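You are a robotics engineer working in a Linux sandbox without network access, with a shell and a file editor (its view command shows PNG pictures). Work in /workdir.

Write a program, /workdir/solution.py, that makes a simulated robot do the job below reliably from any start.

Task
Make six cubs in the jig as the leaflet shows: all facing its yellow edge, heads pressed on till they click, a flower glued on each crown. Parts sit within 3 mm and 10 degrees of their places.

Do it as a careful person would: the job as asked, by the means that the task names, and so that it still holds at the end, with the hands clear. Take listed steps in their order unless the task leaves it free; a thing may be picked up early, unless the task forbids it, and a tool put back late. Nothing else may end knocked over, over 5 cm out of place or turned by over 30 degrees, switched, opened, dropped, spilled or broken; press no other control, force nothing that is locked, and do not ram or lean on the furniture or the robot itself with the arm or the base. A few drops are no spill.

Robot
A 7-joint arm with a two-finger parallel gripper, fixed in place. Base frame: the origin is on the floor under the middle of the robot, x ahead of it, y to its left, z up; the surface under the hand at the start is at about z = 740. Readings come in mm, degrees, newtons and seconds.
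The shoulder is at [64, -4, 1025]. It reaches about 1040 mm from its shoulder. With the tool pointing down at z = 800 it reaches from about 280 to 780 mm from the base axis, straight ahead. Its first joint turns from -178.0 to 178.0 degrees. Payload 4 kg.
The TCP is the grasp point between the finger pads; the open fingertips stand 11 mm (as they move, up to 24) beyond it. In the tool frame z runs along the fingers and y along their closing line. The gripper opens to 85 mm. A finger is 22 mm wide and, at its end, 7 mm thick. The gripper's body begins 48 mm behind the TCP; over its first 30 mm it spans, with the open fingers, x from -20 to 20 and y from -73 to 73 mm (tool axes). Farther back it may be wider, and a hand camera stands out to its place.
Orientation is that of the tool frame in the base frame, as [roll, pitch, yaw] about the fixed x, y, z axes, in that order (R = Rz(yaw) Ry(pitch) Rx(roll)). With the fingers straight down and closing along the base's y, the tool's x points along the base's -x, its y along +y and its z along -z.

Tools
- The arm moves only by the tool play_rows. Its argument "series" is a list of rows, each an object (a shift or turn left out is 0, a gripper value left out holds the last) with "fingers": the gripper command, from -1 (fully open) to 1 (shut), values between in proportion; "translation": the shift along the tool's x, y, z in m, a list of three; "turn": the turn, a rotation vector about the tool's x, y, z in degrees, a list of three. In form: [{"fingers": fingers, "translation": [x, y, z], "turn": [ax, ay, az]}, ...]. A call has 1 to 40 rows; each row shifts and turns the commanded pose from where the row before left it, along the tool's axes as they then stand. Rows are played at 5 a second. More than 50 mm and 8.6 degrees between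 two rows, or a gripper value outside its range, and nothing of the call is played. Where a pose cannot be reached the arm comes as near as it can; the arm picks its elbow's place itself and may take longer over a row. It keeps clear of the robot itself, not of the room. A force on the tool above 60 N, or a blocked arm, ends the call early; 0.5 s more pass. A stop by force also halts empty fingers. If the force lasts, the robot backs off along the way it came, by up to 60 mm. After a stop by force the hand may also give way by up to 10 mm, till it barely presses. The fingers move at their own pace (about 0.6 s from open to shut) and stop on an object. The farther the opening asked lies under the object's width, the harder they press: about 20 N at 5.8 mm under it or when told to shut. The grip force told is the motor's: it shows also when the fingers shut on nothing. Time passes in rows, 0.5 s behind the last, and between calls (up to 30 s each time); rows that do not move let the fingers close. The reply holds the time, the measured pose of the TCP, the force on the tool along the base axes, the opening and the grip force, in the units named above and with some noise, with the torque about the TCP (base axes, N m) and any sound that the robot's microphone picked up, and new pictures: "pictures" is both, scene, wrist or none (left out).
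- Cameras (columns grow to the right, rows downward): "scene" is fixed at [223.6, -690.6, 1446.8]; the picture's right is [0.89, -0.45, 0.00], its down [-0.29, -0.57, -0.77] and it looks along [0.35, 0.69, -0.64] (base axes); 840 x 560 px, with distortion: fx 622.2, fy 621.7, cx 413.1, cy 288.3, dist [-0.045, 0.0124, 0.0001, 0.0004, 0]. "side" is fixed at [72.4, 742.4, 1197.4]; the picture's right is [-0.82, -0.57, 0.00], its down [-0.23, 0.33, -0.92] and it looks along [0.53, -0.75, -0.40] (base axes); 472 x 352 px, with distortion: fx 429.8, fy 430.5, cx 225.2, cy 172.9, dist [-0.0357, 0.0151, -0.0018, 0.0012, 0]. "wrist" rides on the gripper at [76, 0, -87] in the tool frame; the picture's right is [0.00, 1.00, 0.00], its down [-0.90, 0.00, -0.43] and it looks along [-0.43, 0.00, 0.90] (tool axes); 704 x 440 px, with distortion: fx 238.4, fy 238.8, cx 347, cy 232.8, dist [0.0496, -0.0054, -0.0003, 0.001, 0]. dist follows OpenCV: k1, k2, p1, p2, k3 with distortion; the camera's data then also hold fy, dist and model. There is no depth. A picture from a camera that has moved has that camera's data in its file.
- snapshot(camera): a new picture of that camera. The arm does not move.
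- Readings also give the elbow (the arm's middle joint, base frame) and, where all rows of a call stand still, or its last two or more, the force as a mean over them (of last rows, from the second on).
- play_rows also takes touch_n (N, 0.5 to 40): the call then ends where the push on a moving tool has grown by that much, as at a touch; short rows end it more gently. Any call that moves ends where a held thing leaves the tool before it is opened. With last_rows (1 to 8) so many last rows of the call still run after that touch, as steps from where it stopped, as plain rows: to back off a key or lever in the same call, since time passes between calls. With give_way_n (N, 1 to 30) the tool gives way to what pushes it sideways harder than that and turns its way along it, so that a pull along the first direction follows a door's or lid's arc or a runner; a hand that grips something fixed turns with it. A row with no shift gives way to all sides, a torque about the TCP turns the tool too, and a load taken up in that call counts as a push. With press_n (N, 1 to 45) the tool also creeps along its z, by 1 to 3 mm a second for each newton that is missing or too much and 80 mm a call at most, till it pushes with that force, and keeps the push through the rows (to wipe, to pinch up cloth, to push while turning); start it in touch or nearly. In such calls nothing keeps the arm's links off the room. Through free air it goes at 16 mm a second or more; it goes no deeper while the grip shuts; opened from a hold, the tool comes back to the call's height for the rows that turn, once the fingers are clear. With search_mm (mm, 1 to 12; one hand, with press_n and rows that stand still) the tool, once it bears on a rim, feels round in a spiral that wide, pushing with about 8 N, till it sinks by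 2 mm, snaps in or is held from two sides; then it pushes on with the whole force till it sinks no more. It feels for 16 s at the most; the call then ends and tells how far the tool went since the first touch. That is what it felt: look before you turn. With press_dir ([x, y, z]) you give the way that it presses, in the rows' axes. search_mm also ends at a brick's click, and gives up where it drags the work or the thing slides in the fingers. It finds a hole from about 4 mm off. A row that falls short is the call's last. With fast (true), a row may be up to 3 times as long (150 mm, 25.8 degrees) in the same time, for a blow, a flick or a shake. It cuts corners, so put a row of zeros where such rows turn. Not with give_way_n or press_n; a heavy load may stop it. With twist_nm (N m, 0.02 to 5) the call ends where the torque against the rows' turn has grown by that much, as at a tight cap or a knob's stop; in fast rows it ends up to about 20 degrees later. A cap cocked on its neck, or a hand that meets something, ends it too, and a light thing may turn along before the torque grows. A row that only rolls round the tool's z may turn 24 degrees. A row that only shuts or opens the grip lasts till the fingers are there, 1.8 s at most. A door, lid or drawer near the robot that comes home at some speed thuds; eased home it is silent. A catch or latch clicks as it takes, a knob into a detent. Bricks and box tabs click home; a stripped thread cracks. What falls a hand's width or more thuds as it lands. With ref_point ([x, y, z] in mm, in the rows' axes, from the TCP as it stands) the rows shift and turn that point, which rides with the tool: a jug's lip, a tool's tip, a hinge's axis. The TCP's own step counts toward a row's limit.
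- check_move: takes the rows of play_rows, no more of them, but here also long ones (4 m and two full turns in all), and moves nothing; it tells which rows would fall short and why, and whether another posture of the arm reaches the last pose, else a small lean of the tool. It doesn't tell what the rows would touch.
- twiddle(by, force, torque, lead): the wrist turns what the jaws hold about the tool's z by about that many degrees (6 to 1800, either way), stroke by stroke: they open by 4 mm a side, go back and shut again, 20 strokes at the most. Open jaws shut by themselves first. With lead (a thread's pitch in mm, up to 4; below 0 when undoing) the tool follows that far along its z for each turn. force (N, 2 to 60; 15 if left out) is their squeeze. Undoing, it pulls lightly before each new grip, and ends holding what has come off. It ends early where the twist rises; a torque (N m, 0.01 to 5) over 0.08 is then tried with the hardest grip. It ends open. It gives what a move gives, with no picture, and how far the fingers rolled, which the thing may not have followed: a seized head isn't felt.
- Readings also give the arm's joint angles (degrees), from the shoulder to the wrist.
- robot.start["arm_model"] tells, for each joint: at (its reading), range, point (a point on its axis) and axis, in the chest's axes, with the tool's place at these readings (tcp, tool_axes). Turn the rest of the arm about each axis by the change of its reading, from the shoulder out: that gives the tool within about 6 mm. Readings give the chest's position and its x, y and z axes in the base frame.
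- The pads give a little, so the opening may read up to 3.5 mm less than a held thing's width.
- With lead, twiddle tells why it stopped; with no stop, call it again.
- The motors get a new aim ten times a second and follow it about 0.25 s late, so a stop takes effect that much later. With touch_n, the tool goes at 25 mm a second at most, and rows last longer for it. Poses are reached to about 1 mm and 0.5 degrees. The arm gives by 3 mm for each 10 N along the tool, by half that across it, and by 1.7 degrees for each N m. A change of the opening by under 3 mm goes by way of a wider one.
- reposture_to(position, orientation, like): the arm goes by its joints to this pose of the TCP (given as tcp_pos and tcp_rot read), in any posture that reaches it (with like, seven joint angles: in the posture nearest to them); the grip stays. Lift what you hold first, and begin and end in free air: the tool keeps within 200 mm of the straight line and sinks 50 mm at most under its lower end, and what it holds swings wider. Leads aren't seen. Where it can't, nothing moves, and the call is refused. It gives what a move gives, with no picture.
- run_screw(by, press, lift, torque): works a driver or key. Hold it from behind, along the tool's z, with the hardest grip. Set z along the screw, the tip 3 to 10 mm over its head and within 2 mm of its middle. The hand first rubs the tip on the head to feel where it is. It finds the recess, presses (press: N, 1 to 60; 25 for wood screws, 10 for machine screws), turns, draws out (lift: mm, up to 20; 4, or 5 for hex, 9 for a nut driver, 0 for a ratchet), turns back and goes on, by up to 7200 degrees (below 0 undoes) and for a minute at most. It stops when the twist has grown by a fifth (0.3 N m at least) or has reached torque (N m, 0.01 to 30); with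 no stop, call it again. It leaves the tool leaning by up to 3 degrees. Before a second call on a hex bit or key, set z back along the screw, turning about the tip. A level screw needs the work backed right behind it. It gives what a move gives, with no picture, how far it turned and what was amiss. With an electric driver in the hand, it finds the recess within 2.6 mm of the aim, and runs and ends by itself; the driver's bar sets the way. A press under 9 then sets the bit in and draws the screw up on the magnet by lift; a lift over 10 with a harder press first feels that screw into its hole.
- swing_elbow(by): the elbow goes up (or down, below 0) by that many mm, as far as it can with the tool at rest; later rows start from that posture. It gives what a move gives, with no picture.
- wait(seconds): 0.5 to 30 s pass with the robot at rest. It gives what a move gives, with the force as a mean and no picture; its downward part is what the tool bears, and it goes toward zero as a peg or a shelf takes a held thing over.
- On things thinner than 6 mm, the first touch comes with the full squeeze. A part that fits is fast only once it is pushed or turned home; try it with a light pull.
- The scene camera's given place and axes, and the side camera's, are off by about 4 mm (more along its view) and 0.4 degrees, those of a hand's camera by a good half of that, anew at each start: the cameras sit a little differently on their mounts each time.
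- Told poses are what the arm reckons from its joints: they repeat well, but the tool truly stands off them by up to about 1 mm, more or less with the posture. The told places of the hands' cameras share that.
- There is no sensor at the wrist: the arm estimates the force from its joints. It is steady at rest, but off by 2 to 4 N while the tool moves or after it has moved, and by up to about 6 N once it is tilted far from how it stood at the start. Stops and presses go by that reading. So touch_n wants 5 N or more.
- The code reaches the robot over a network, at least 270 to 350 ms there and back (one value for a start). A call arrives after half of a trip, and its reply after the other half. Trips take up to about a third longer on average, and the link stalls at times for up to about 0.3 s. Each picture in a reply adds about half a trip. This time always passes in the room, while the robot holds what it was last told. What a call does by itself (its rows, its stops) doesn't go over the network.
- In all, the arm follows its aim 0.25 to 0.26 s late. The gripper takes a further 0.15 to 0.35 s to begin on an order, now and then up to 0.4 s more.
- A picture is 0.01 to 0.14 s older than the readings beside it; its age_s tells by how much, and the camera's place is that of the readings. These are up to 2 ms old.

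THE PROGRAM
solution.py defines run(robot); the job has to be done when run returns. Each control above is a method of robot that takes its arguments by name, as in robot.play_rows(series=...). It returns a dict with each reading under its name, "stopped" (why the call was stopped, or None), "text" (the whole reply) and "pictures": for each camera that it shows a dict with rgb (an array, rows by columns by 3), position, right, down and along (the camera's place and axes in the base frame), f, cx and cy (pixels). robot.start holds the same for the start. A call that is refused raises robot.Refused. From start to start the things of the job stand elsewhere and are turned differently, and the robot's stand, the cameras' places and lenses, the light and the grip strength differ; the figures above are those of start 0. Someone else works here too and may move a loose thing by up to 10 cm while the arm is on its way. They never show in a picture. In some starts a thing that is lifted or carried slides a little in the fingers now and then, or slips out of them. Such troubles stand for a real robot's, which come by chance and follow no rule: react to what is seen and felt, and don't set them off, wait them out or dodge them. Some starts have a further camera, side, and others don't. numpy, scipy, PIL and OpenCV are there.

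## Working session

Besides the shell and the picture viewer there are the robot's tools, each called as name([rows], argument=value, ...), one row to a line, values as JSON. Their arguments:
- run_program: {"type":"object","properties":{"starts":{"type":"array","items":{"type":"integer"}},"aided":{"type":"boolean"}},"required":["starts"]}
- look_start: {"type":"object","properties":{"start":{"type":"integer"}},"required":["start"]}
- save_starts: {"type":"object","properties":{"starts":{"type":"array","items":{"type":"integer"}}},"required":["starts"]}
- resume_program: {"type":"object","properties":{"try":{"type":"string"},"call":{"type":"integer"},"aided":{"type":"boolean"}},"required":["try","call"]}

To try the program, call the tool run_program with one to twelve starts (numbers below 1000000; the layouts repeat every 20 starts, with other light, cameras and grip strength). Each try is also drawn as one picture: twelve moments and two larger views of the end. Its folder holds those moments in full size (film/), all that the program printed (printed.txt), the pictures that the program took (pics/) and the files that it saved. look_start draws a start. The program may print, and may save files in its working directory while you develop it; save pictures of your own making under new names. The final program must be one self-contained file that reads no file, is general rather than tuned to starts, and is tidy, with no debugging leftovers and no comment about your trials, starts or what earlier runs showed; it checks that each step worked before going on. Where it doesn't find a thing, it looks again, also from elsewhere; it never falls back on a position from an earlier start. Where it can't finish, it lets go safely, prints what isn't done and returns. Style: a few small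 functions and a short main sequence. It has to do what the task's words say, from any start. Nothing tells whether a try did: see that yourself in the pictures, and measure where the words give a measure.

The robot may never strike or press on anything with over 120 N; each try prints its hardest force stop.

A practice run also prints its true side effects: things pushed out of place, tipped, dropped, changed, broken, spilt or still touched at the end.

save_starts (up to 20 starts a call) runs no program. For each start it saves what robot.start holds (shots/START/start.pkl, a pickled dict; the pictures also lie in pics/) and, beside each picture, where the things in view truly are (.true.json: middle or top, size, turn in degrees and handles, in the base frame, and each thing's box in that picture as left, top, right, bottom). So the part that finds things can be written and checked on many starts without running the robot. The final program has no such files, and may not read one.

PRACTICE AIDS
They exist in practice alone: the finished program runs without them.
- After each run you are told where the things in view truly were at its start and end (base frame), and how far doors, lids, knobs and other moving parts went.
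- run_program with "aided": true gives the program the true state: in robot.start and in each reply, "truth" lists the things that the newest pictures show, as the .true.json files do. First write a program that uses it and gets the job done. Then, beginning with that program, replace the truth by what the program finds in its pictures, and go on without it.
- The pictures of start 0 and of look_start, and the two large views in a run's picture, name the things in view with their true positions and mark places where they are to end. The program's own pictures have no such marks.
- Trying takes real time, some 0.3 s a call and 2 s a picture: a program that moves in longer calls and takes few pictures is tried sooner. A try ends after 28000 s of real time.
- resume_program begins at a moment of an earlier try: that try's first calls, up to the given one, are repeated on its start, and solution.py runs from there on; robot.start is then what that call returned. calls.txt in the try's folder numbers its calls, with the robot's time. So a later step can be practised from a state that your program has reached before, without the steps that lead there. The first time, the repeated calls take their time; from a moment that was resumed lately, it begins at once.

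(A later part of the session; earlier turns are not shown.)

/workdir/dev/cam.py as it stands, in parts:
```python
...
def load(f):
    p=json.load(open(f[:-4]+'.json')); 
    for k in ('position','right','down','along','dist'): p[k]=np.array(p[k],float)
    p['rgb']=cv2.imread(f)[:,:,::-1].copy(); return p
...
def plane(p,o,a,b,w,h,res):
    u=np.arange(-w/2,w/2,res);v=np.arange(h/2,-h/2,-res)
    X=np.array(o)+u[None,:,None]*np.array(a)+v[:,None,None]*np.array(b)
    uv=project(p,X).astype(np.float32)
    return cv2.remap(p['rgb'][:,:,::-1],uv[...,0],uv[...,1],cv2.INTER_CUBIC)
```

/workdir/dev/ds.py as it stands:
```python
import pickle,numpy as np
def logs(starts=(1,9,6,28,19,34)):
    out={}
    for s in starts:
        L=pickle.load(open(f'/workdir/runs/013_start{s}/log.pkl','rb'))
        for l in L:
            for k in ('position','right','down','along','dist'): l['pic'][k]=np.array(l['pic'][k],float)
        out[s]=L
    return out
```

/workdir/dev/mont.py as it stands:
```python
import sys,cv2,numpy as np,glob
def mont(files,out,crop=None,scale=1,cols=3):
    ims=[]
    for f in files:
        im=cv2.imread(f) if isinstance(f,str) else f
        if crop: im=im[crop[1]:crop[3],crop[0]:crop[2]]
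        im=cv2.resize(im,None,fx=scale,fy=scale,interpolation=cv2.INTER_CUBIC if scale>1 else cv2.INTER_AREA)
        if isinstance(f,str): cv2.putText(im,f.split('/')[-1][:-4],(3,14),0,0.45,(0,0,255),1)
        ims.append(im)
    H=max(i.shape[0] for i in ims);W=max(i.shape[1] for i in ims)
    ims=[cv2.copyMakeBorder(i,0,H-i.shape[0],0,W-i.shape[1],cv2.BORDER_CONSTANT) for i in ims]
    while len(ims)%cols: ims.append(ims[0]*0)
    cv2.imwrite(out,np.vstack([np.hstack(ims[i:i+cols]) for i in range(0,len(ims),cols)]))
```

View /workdir/dev/m1.png

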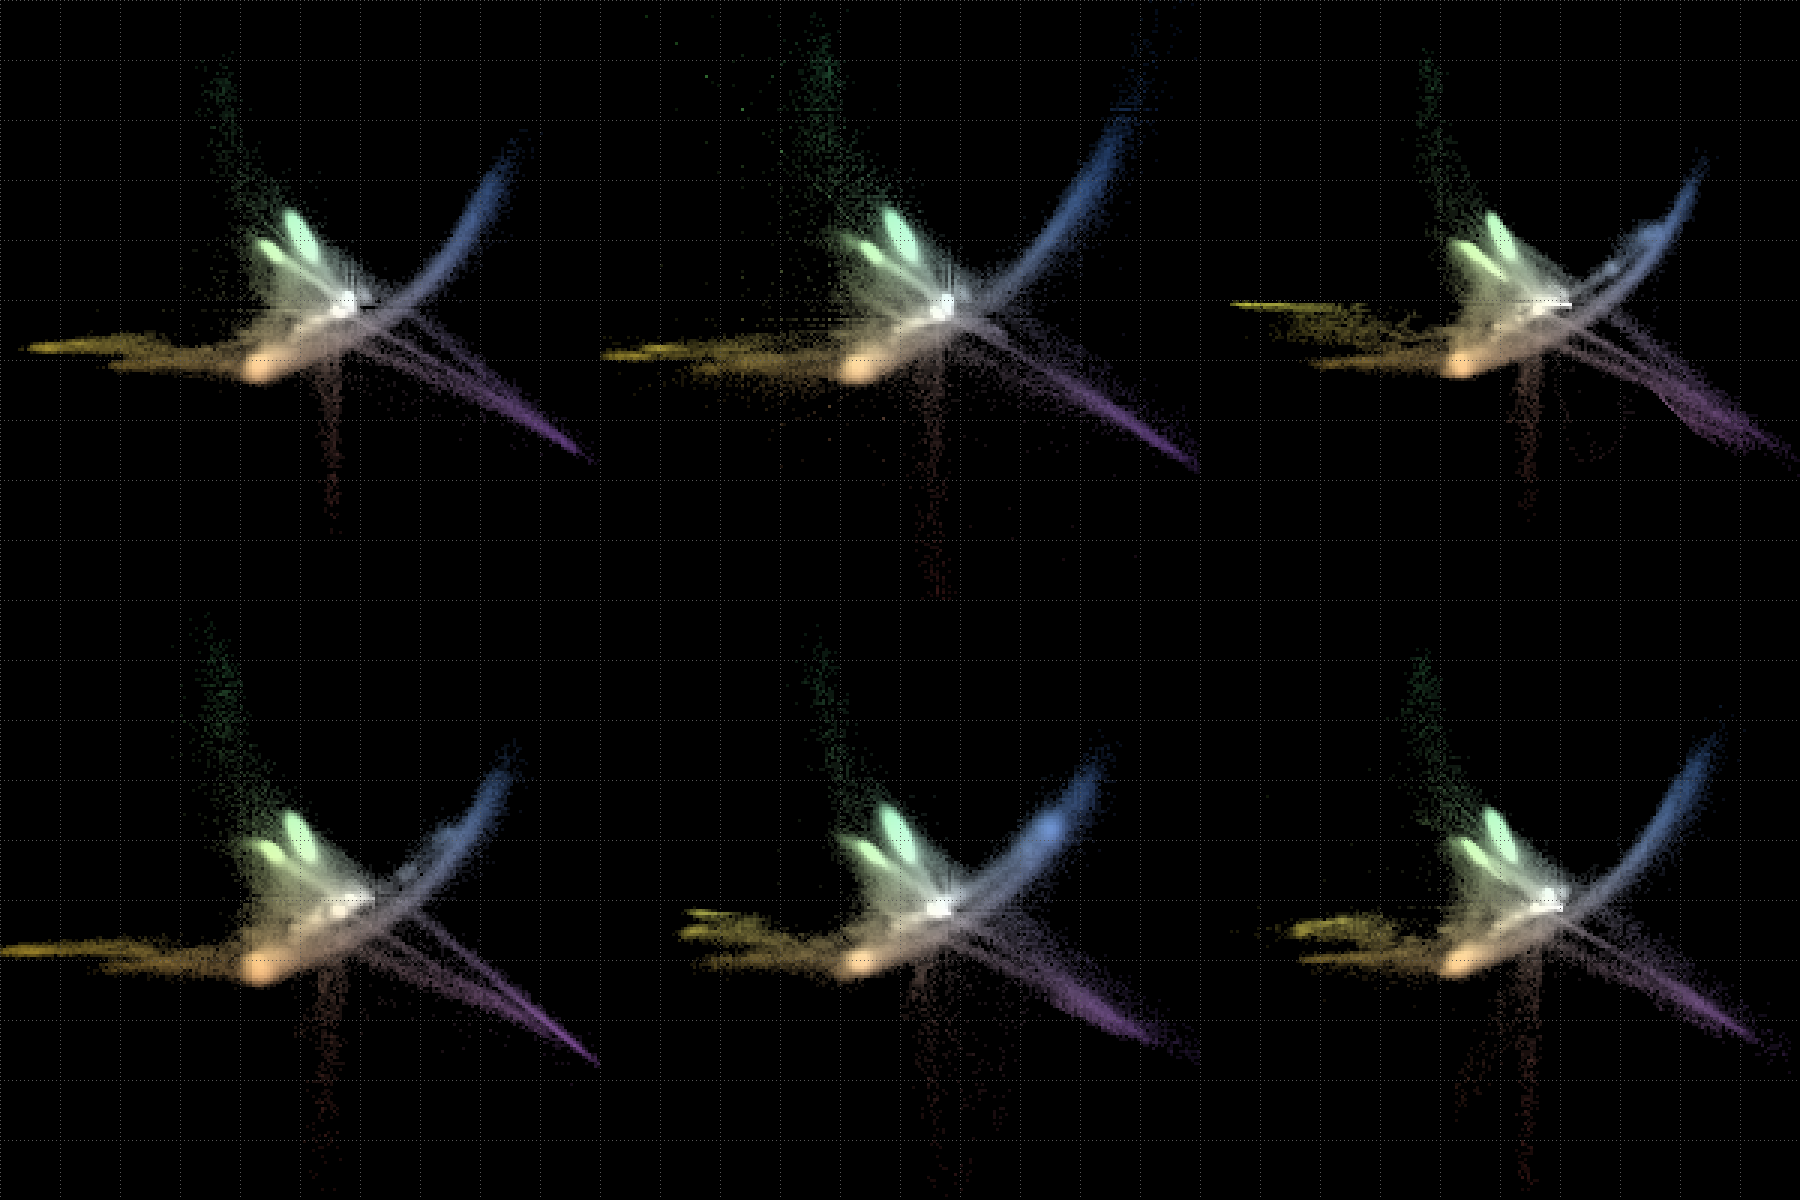

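```bash
cd /workdir/dev; ls ../runs/004_start0/pics | grep wrist.png | tr '\n' ' '; python - <<'E'
from mont import *
F=sorted(glob.glob('/workdir/runs/004_start0/pics/*wrist.png'))[1:]
mont(F,'m1.png',crop=(267,170,427,330),scale=2,cols=6)
E
```

```text
000_wrist.png 012_wrist.png 021_wrist.png 022_wrist.png 023_wrist.png 024_wrist.png 026_wrist.png 028_wrist.png 029_wrist.png 031_wrist.png 032_wrist.png 034_wrist.png 037_wrist.png 046_wrist.png 048_wrist.png 051_wrist.png 052_wrist.png 054_wrist.png 055_wrist.png 056_wrist.png 059_wrist.png 082_wrist.png 085_wrist.png 
```

View /workdir/dev/m1.png

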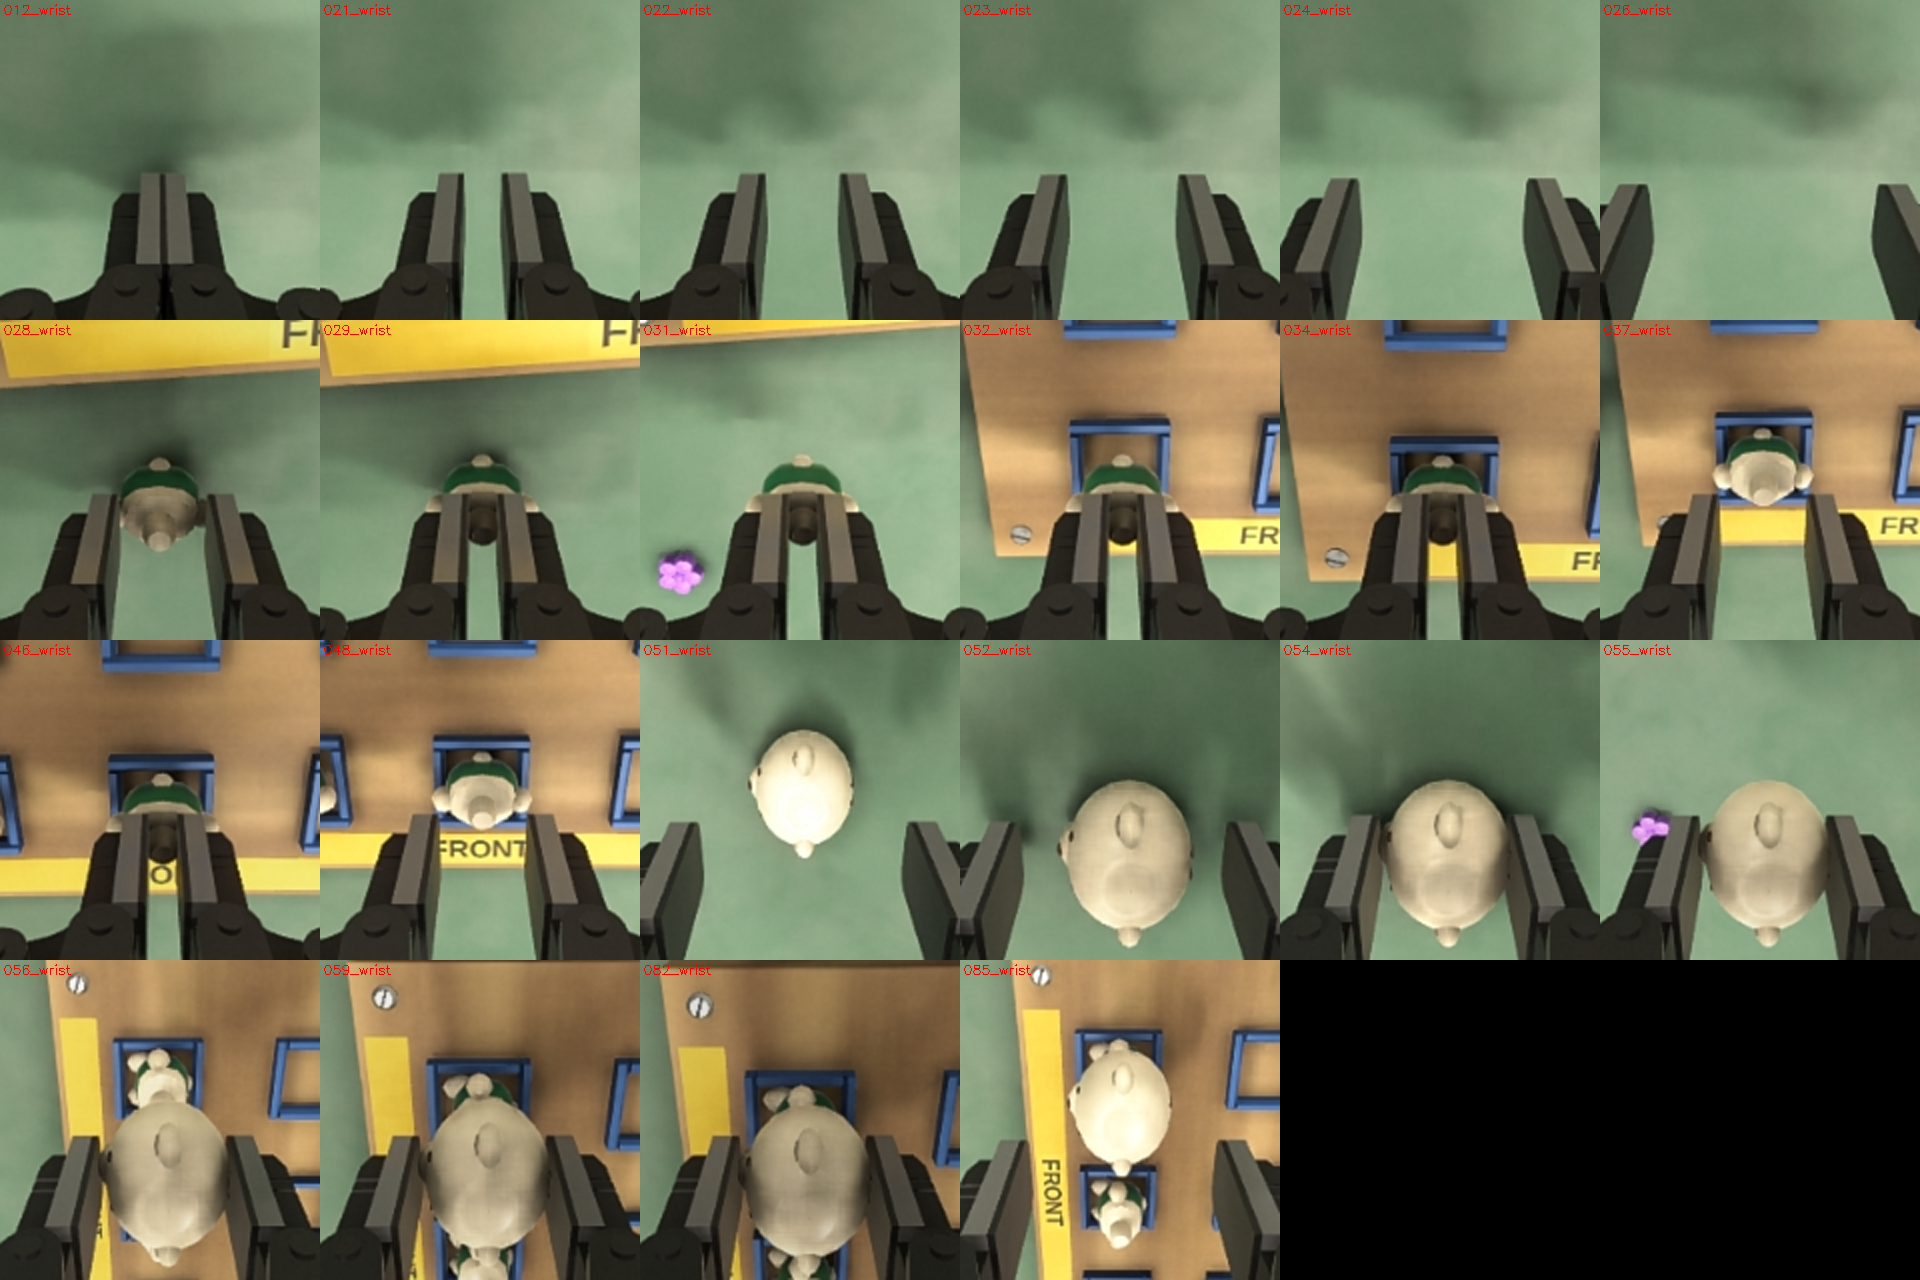

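```bash
cd /workdir/dev; cat > per.py <<'E'
import copy
import cv2
import numpy as np
from scipy.optimize import least_squares
from scipy.spatial.transform import Rotation

TABLE = 740.0
BOARD = 14.0
POCKETS = np.array([[x, y, 0] for x in (-31, 31) for y in (-64.2, 0, 64.2)])
CAMERA = np.array([76.0, 0, -87])


def about_z(degrees):
    return Rotation.from_euler("z", degrees, degrees=True)


def ramp(value, low, high):
    return np.clip((value - low) / (high - low), 0, 1)


def fingertip(width):
    return np.interp(width, [0, 35, 60, 85], [24, 23.5, 19, 11])


def plan_grid(centre, reach, step):
    """Points of a level square round centre; rows run along x, columns along y."""
    x, y = np.meshgrid(*[np.arange(-r, r + step / 2, step) for r in np.broadcast_to(reach, 2)], indexing="ij")
    return np.dstack([x, y, 0 * x]) + centre


class View:
    """A wrist picture, free of distortion, with the camera's place and its colours sorted."""

    def __init__(self, reply, tint=(0, 0), mount=np.zeros(6)):
        picture = reply["pictures"]["wrist"]
        self.focal = np.array([picture["f"], picture["fy"]])
        self.middle = np.array([picture["cx"], picture["cy"]])
        lens = np.vstack([np.c_[np.diag(self.focal), self.middle], [0, 0, 1]])
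        self.rgb = cv2.undistort(picture["rgb"], lens, np.array(picture["dist"])).astype(np.float32)
        axes = Rotation.from_matrix(np.array([picture[name] for name in ("right", "down", "along")]).T)
        self.told = np.array(picture["position"]), axes
        self.set_mount(mount)
        self.tint = tint
        self.clear = self.past_the_fingers(reply) * (self.rgb.max(axis=2) > 0)

    def set_mount(self, mount):
        """Correct the told place by the camera's shift (mm) and turn (degrees) on its mount."""
        position, axes = self.told
        self.origin = position + axes.apply(mount[:3])
        self.axes = (axes * Rotation.from_rotvec(mount[3:], degrees=True)).as_matrix()

    def project(self, points):
        seen = (points - self.origin) @ self.axes
        return seen[..., :2] / np.maximum(seen[..., 2:], 1) * self.focal + self.middle

    def rays(self, pixels):
        flat = (pixels - self.middle) / self.focal
        rays = np.concatenate([flat, np.ones_like(flat[..., :1])], axis=-1) @ self.axes.T
        return rays / np.linalg.norm(rays, axis=-1, keepdims=True)

    def onto(self, pixels, height):
        rays = self.rays(pixels)
        return self.origin + rays * (height - self.origin[2]) / rays[..., 2:]

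    def sample(self, image, grid):
        return cv2.remap(image.astype(np.float32), self.project(grid).astype(np.float32), None, cv2.INTER_LINEAR)

    def past_the_fingers(self, reply):
        """1 where the gripper is not in the way."""
        tool = Rotation.from_euler("xyz", reply["tcp_rot"], degrees=True).as_matrix()
        pixels = np.dstack(np.meshgrid(*map(np.arange, self.rgb.shape[1::-1])))
        rays, eye = self.rays(pixels) @ tool, (self.origin - reply["tcp_pos"]) @ tool
        near, far = (eye + rays * (x - eye[0]) / np.minimum(rays[..., :1], -1e-3) for x in (12, -12))
        back, gap = fingertip(reply["width"]) + 1.5 - near[..., 2], reply["width"] / 2 - 1
        finger = (back > 0) & (abs(far[..., 1]) > gap) & (abs(near[..., 1]) < gap + 16 + 1.1 * back)
        return 1.0 - (finger | (near[..., 2] < -32)).astype(np.float32)

    def chroma(self):
        red, green, blue = np.log(cv2.GaussianBlur(self.rgb, (0, 0), 0.6) + 4).transpose(2, 0, 1)
        return red - green - self.tint[0], blue - green - self.tint[1]

    def colour(self, name):
        """How much each pixel has of a colour, from 0 to 1."""
        red, blue = self.chroma()
        burnt = ramp(self.rgb[..., 1], 235, 253)
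        if name == "cream":
            warm = np.maximum(ramp(red - blue, 0.01, 0.1), ramp(self.rgb[..., 0], 243, 252))
            share = ramp(red, -0.13 + 0.08 * burnt, -0.02) * warm * ramp(red - blue, 0.42, 0.3) * ramp(blue, 0.15, 0.05)
        elif name == "purple":
            share = ramp(blue, 0.1, 0.4) * ramp(red, 0, 0.1)
        elif name == "blue":
            share = ramp(blue - red, 0, 0.6) * ramp(blue, 0, 0.15)
        elif name == "yellow":
            share = ramp(blue, -0.45, -0.6)
        elif name == "green":
            share = ramp(red, -0.06 + 0.05 * burnt, -0.13 + 0.09 * burnt) * ramp(blue, -0.03, -0.08) * ramp(red, -0.5, -0.4)
        return share * self.clear


def white_balance(views):
    """The cameras' colour cast, from the green of the table."""
    red, blue = np.hstack([np.array(view.chroma())[:, view.clear > 0] for view in views])
    mat = (red < -0.1) & (blue < 0) & (red < blue)
    return np.median(red[mat]) + 0.23, np.median(blue[mat]) + 0.175


def find_jig(views):
    """Centre and yaw of the six blue frames, with yaw 0 where the yellow edge faces -x; None if unseen."""
    grid = plan_grid([600, 0, TABLE + BOARD + 2], (350, 500), 2)
    blue, yellow = (np.max([view.sample(view.colour(name), grid) for view in views], axis=0) for name in ("blue", "yellow"))
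    patch, best = plan_grid([0, 0, 0], 110, 2), (0.45, None, None)
    for yaw in range(-88, 92, 4):
        spots = patch @ about_z(yaw).as_matrix()
        frames = abs(abs(spots[:, :, None] - POCKETS).max(axis=3).min(axis=2) - 15) < 4
        _, score, _, (column, row) = cv2.minMaxLoc(cv2.matchTemplate(blue, frames.astype(np.float32), cv2.TM_CCOEFF_NORMED))
        if score > best[0]:
            best = score, grid[row + 55, column + 55], yaw
    score, centre, yaw = best
    if centre is None:
        return None
    spots = (grid - centre) @ about_z(yaw).as_matrix()
    edge = (abs(spots[..., 0]) < 80) & (abs(spots[..., 1]) < 90)
    return centre, yaw + 180 * ((yellow * spots[..., 0])[edge].sum() > 0),score


def calibrate(views, centre, yaw):
    """Fit the camera's mount and the jig's place to the frames as seen from several sides."""
    sights = []
    for view in views:
        blue = view.colour("blue")
        for pocket in POCKETS:
            spot = centre + about_z(yaw).apply(pocket)
            for _ in range(2):
                grid = plan_grid(spot, 27, 0.5)
                share = view.sample(blue, grid)
                spot = np.tensordot(share, grid, 2) / share.sum() if share.any() else spot
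            if view.sample(view.clear, grid).mean() > 0.97 and share.mean() > 0.08:
                sights.append((view, pocket, view.project(spot)))

    def misfit(guess):
        for view in views:
            view.set_mount(guess[:6])
        turn = about_z(guess[9])
        errors = [view.project(guess[6:9] + turn.apply(pocket*[*guess[10:12],1])) - pixel for view, pocket, pixel in sights]
        return np.r_[np.ravel(errors) / 0.4, guess[:3] / 2, guess[3:6] / 0.25, (guess[8] - centre[2]) / 1]

    fit = least_squares(misfit, np.r_[np.zeros(6), centre, yaw,1,1], loss="soft_l1")
    return fit.x, len(sights), np.sqrt(np.mean(misfit(fit.x)[:-7]**2))*.4
E
cat > v.py <<'E'
from per import *
from ds import logs
from mont import mont
import time,pickle
np.set_printoptions(suppress=True,precision=2,linewidth=200)
D=logs(); cal={}; ims=[]
for s,L in D.items():
    for l in L: l['pictures']={'wrist':l['pic']}
    t=time.time()
    V=[View(l) for l in L[:11]]
    tint=white_balance([V[1],V[2]])
    for v in V: v.tint=tint
    t1=time.time()
    c,yaw,sc=find_jig([V[1],V[2]]); t2=time.time()
    x,n,r=calibrate([V[i] for i in (1,2,5,6,8,9,10)],c,yaw)
    print(s,np.array(tint),c,yaw,round(sc,2),x[:10],x[10:]*[62,64.2],n,round(r,2),np.array([t1-t,t2-t1,time.time()-t2]))
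    cal[s]=tint,x
    if s in (1,6):
      for v in (V[6],V[9],View([l for l in L if l['tag']=='hover'][-1],tint)):
        ims.append((v.rgb[:,:,::-1]*(.5+.5*v.clear[...,None])).astype(np.uint8)); 
        ims.append((np.dstack([v.colour('cream')+v.colour('blue')+v.colour('purple'),v.colour('cream')+.4*v.colour('green'),v.colour('cream')+v.colour('purple')]).clip(0,1)*255).astype(np.uint8))
pickle.dump(cal,open('cal.pkl','wb')); mont(ims,'m1.png',cols=4,scale=.7)
E
python v.py
```

```text
1 [-0.01  0.01] [ 576. -108.  756.] 0 0.87 [   2.54    0.52    3.62   -0.02    0.09    0.12  573.63 -109.73  761.31    0.24] [62.   63.85] 32 0.4 [0.97 0.5  0.37]
9 [-0.04  0.02] [ 578. -108.  756.] 0 0.89 [   2.06   -1.43    6.46   -0.26    0.25    0.19  574.01 -109.39  757.65    0.01] [62.58 64.31] 33 0.39 [0.9  0.46 0.32]
6 [-0.01 -0.05] [806.  88. 756.] 76 0.96 [  0.   0.   0.   0.   0.   0. 806.  88. 756.  76.] [62.  64.2] 0 nan [0.72 0.45 0.16]
28 [-0.03 -0.08] [690. 242. 756.] -88 1.0 [  0.   0.   0.   0.   0.   0. 690. 242. 756. -88.] [62.  64.2] 0 nan [0.61 0.42 0.15]
19 [-0.02  0.03] [572. 144. 756.] 0 0.87 [  3.16  -1.5   -3.19   0.05   0.13   0.03 575.62 140.69 758.26   0.26] [62.38 64.01] 34 0.39 [0.65 0.44 0.33]
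34 [ 0.   -0.01] [806. -60. 756.] 76 0.87 [  0.   0.   0.   0.   0.   0. 806. -60. 756.  76.] [62.  64.2] 0 nan [0.72 0.48 0.16]
numpy/_core/fromnumeric.py:3860: RuntimeWarning: Mean of empty slice.
  return _methods._mean(a, axis=axis, dtype=dtype,
numpy/_core/_methods.py:144: RuntimeWarning: invalid value encountered in scalar divide
  ret = ret.dtype.type(ret / rcount)
```

View /workdir/dev/m1.png

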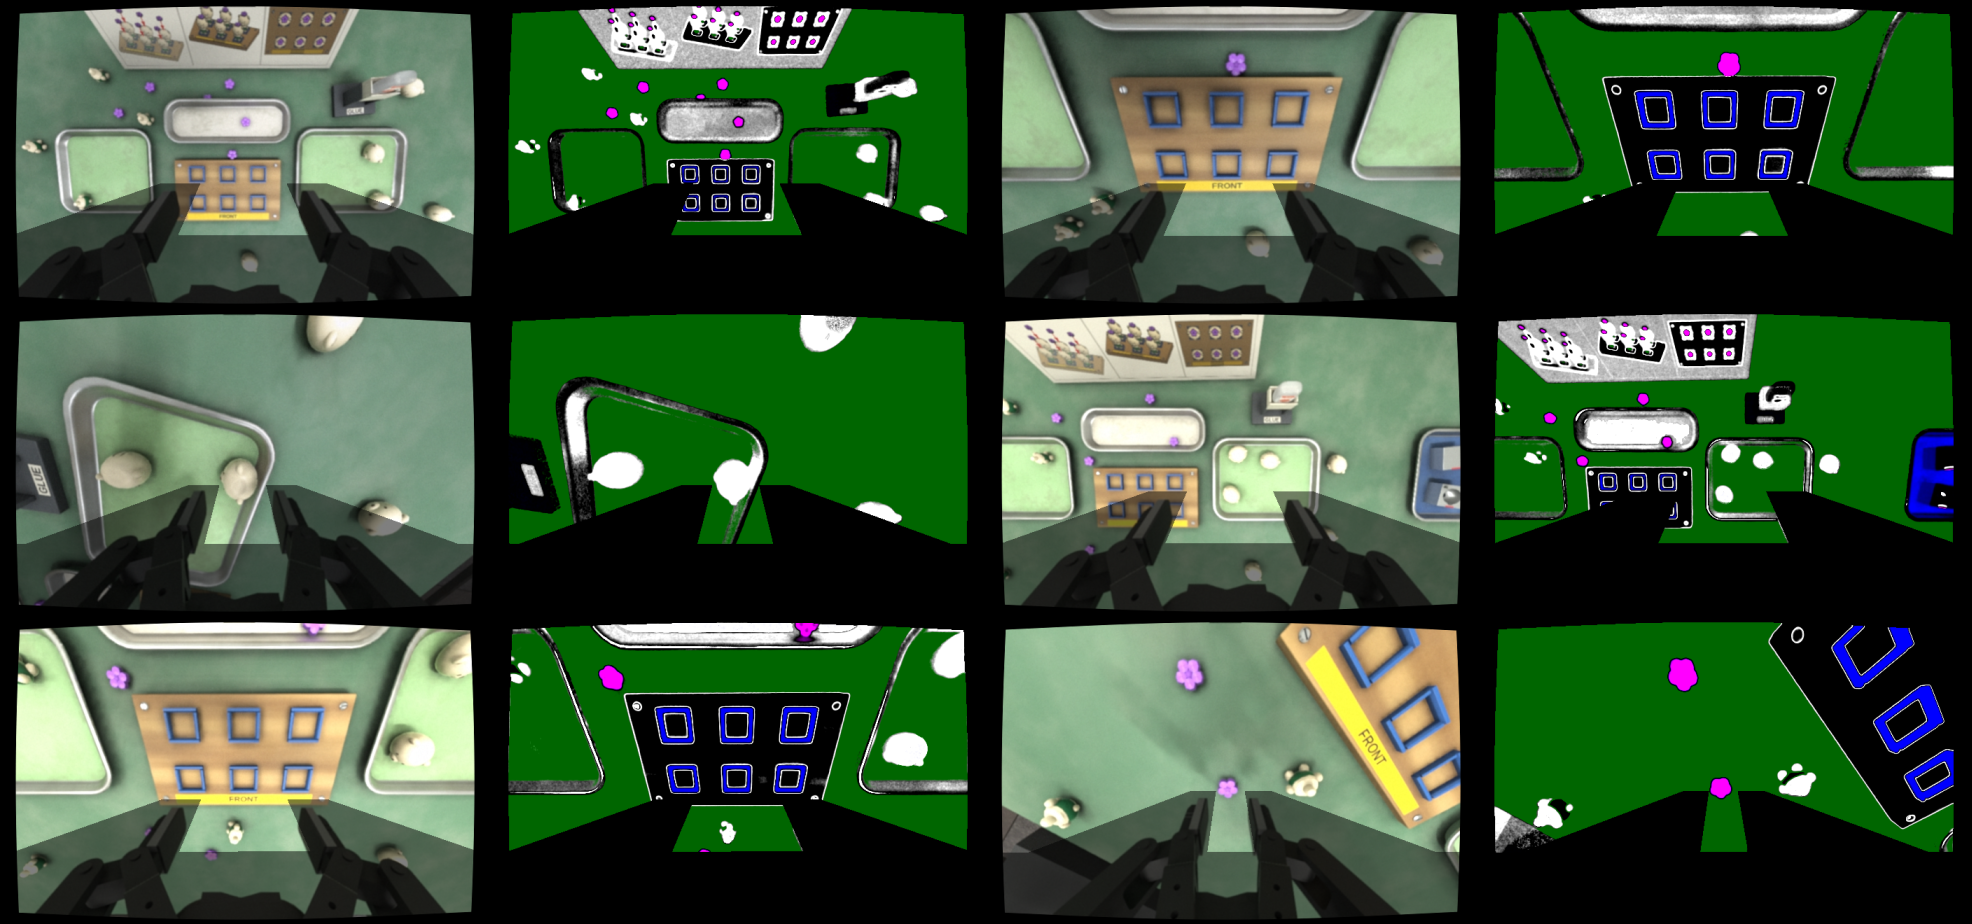

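```bash
cd /workdir/dev; python - <<'E'
import re
s=open('per.py').read()
s=s.replace("""        _, score, _, (column, row) = cv2.minMaxLoc(cv2.matchTemplate(blue, frames.astype(np.float32), cv2.TM_CCOEFF_NORMED))
""","""        pattern = frames / frames.sum() - ~frames / (~frames).sum()
        _, score, _, (column, row) = cv2.minMaxLoc(cv2.matchTemplate(blue, pattern.astype(np.float32), cv2.TM_CCORR))
""").replace("(0.45, None, None)","(0.3, None, None)")
s=s.replace("gap + 16 + 1.1 * back)\n        return 1.0 - (finger | (near[..., 2] < -32))","gap + 14 + 0.45 * back)\n        return 1.0 - (finger | (near[..., 2] < -40))")
open('per.py','w').write(s)
E
cat > v.py <<'E'
from per import *
from ds import logs
from mont import mont
import time,pickle
np.set_printoptions(suppress=True,precision=2,linewidth=200)
D=logs(); cal={}; ims=[]
for s,L in D.items():
    for l in L: l['pictures']={'wrist':l['pic']}
    V=[View(l) for l in L[:11]]
    tint=white_balance([V[1],V[2]])
    for v in V: v.tint=tint
    c,yaw,sc=find_jig([V[1],V[2]])
    W=[V[i] for i in (1,2,5,6,8,9,10)]
    x,n,r=calibrate(W,c,yaw)
    print(s,np.array(tint),c,yaw,round(sc,2),x[:10],x[10:]*[62,64.2],n,round(r,2))
    cal[s]=tint,x
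    # yellow strip
    obs=[]
    for v in W:
        g=plan_grid(x[6:9]+[-58,0,-3],(16,95),.5); sh=v.sample(v.colour('yellow'),g)
        if v.sample(v.clear,g)[10:-10,16:-16].mean()>.99:
            sh=cv2.morphologyEx(sh,cv2.MORPH_CLOSE,np.ones((1,71)))
            obs.append((v,np.tensordot(sh,g,2)/sh.sum()))
    A=np.zeros((3,3));b=np.zeros(3)
    for v,p in obs:
        d=p-v.origin;d/=np.linalg.norm(d);M=np.eye(3)-np.outer(d,d);A+=M;b+=M@v.origin
    print('   yellow',len(obs),np.linalg.solve(A,b)-x[6:9])
    ims.append(np.hstack([v.sample(v.rgb[:,:,::-1],plan_grid(x[6:9]+[0,0,-3],(80,125),.5)).astype(np.uint8)[::-1,::-1] for v in V[8:11]]))
pickle.dump(cal,open('cal.pkl','wb')); mont(ims[:3],'m1.png',cols=1)
E
python v.py
```

```text
1 [-0.01  0.01] [ 576. -108.  756.] 0 0.72 [   2.63    0.81    3.59    0.04    0.06    0.14  573.63 -109.73  761.53    0.21] [61.98 63.82] 33 0.4
   yellow 3 [-60.95   0.86  -1.74]
9 [-0.04  0.02] [ 578. -108.  756.] 0 0.8 [   2.02   -1.2     6.25   -0.23    0.26    0.21  574.02 -109.4   758.05   -0.  ] [62.54 64.25] 35 0.38
   yellow 2 [-61.22  -0.02  -2.94]
6 [-0.01 -0.05] [572.  40. 756.] 0 0.58 [  1.13  -4.05  -0.86  -0.37  -0.1   -0.09 573.89  40.73 757.56   0.13] [62.24 63.85] 33 0.33
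   yellow 2 [-61.36  -0.62  -2.58]
28 [-0.03 -0.08] [568. -12. 756.] 0 0.66 [ -1.33  -0.58  -0.1    0.24  -0.37   0.32 571.42  -9.78 760.     0.07] [61.84 63.5 ] 32 0.47
   yellow 2 [-61.11  -0.24  -2.47]
19 [-0.02  0.03] [572. 144. 756.] 0 0.65 [  3.1   -1.43  -3.1    0.08   0.15   0.03 575.63 140.69 758.2    0.26] [62.4  64.01] 35 0.39
   yellow 3 [-61.05   0.2   -3.99]
34 [ 0.   -0.01] [ 580. -112.  756.] 0 0.64 [  -1.39    2.06    0.59   -0.41    0.18   -0.01  575.17 -111.16  759.55    0.11] [62.32 64.14] 39 0.36
   yellow 3 [-60.54   2.22  -0.95]
```

View /workdir/dev/m1.png

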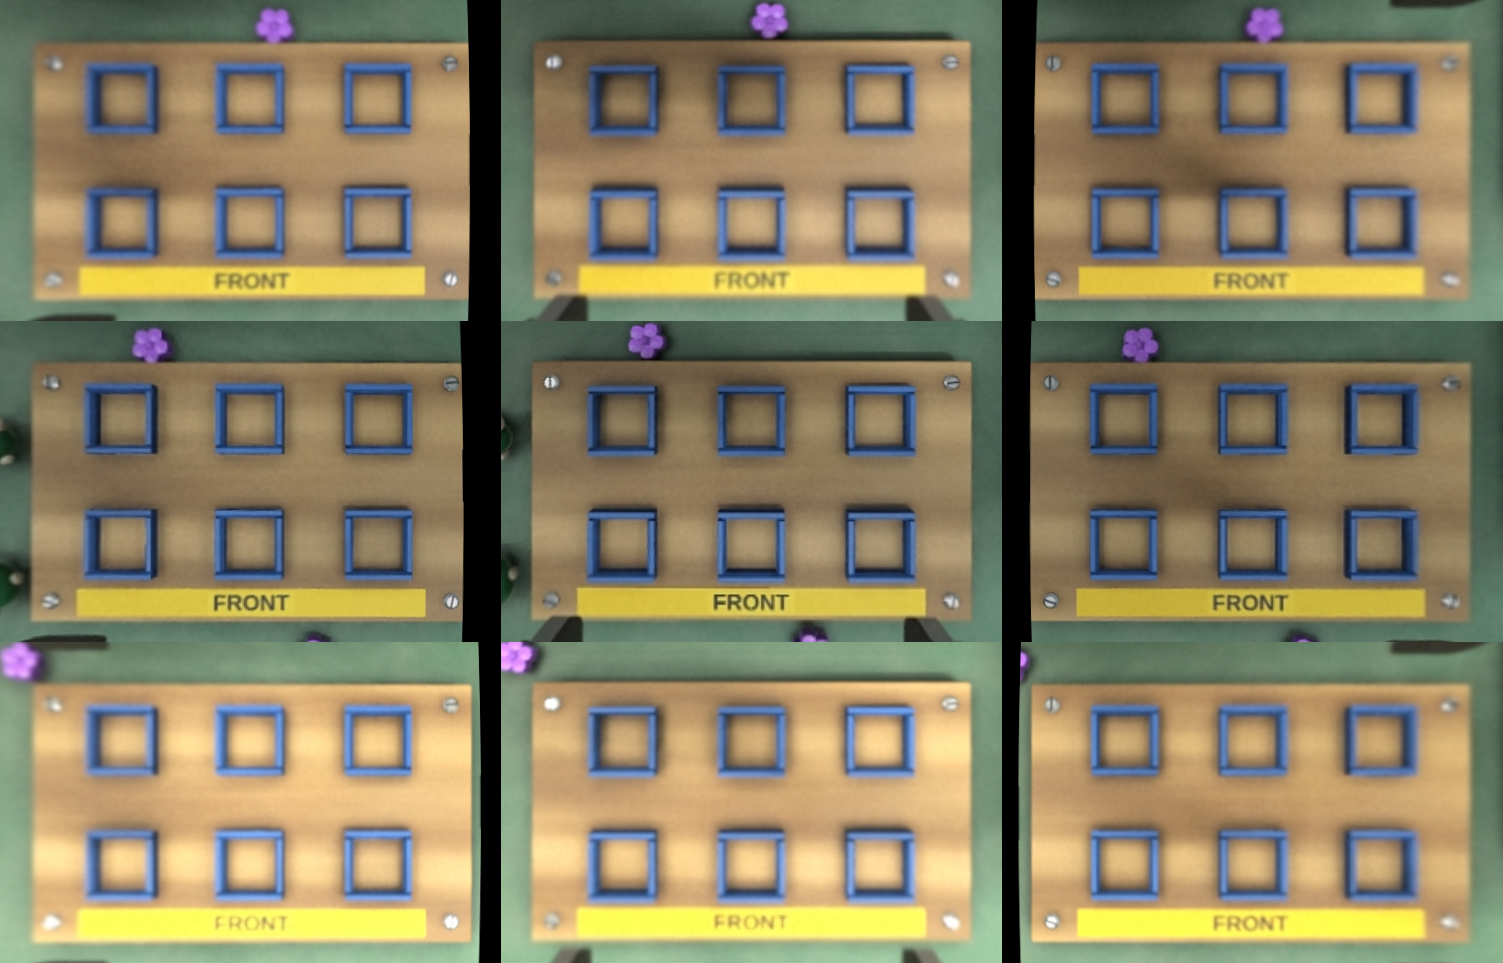

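```bash
cd /workdir/dev; python - <<'E'
from cam import *
import json
ims=[]
for d in ('002','003'):
  for f in sorted(glob.glob(f'/workdir/runs/{d}_start0/pics/*wrist.png')):
    p=load(f)
    for c in ([514,92,755],[493,-100,754],[448,151,744],[417,-120,744]):
        c=np.array(c,float); d_=np.linalg.norm(c-p['position']); uv=project(p,c)
        if d_<190 and 60<uv[0]<640 and 40<uv[1]<270:
            r=(c-p['position'])/d_; a=np.cross(r,[0,0,1]);a/=np.linalg.norm(a); b=np.cross(a,r)
            im=plane(p,c,a,b,50,50,1/6)
            cv2.putText(im,f"{d}/{f[-13:-10]} el{np.degrees(np.arcsin(-r[2])):.0f} az{np.degrees(np.arctan2(-r[1],-r[0])):.0f} d{d_:.0f}",(2,12),0,.45,(0,0,255))
            for k in range(0,301,30): im[148:152,min(k,299)]=(0,0,255); im[min(k,299),148:152]=(0,0,255)
            ims.append(im)
mont(ims,'m1.png',cols=6)
T=json.load(open('/workdir/shots/0/pics/000_scene.true.json'))['things']
print([(t['centre'],t['yaw']) for t in T if t['centre'][0]<520])
E
```

```text
[([448.0, 151.0, 744.0], -120.0), ([514.0, 92.0, 755.0], -94.0), ([417.0, -120.0, 744.0], 51.0), ([493.0, -100.0, 754.0], -122.0)]
```

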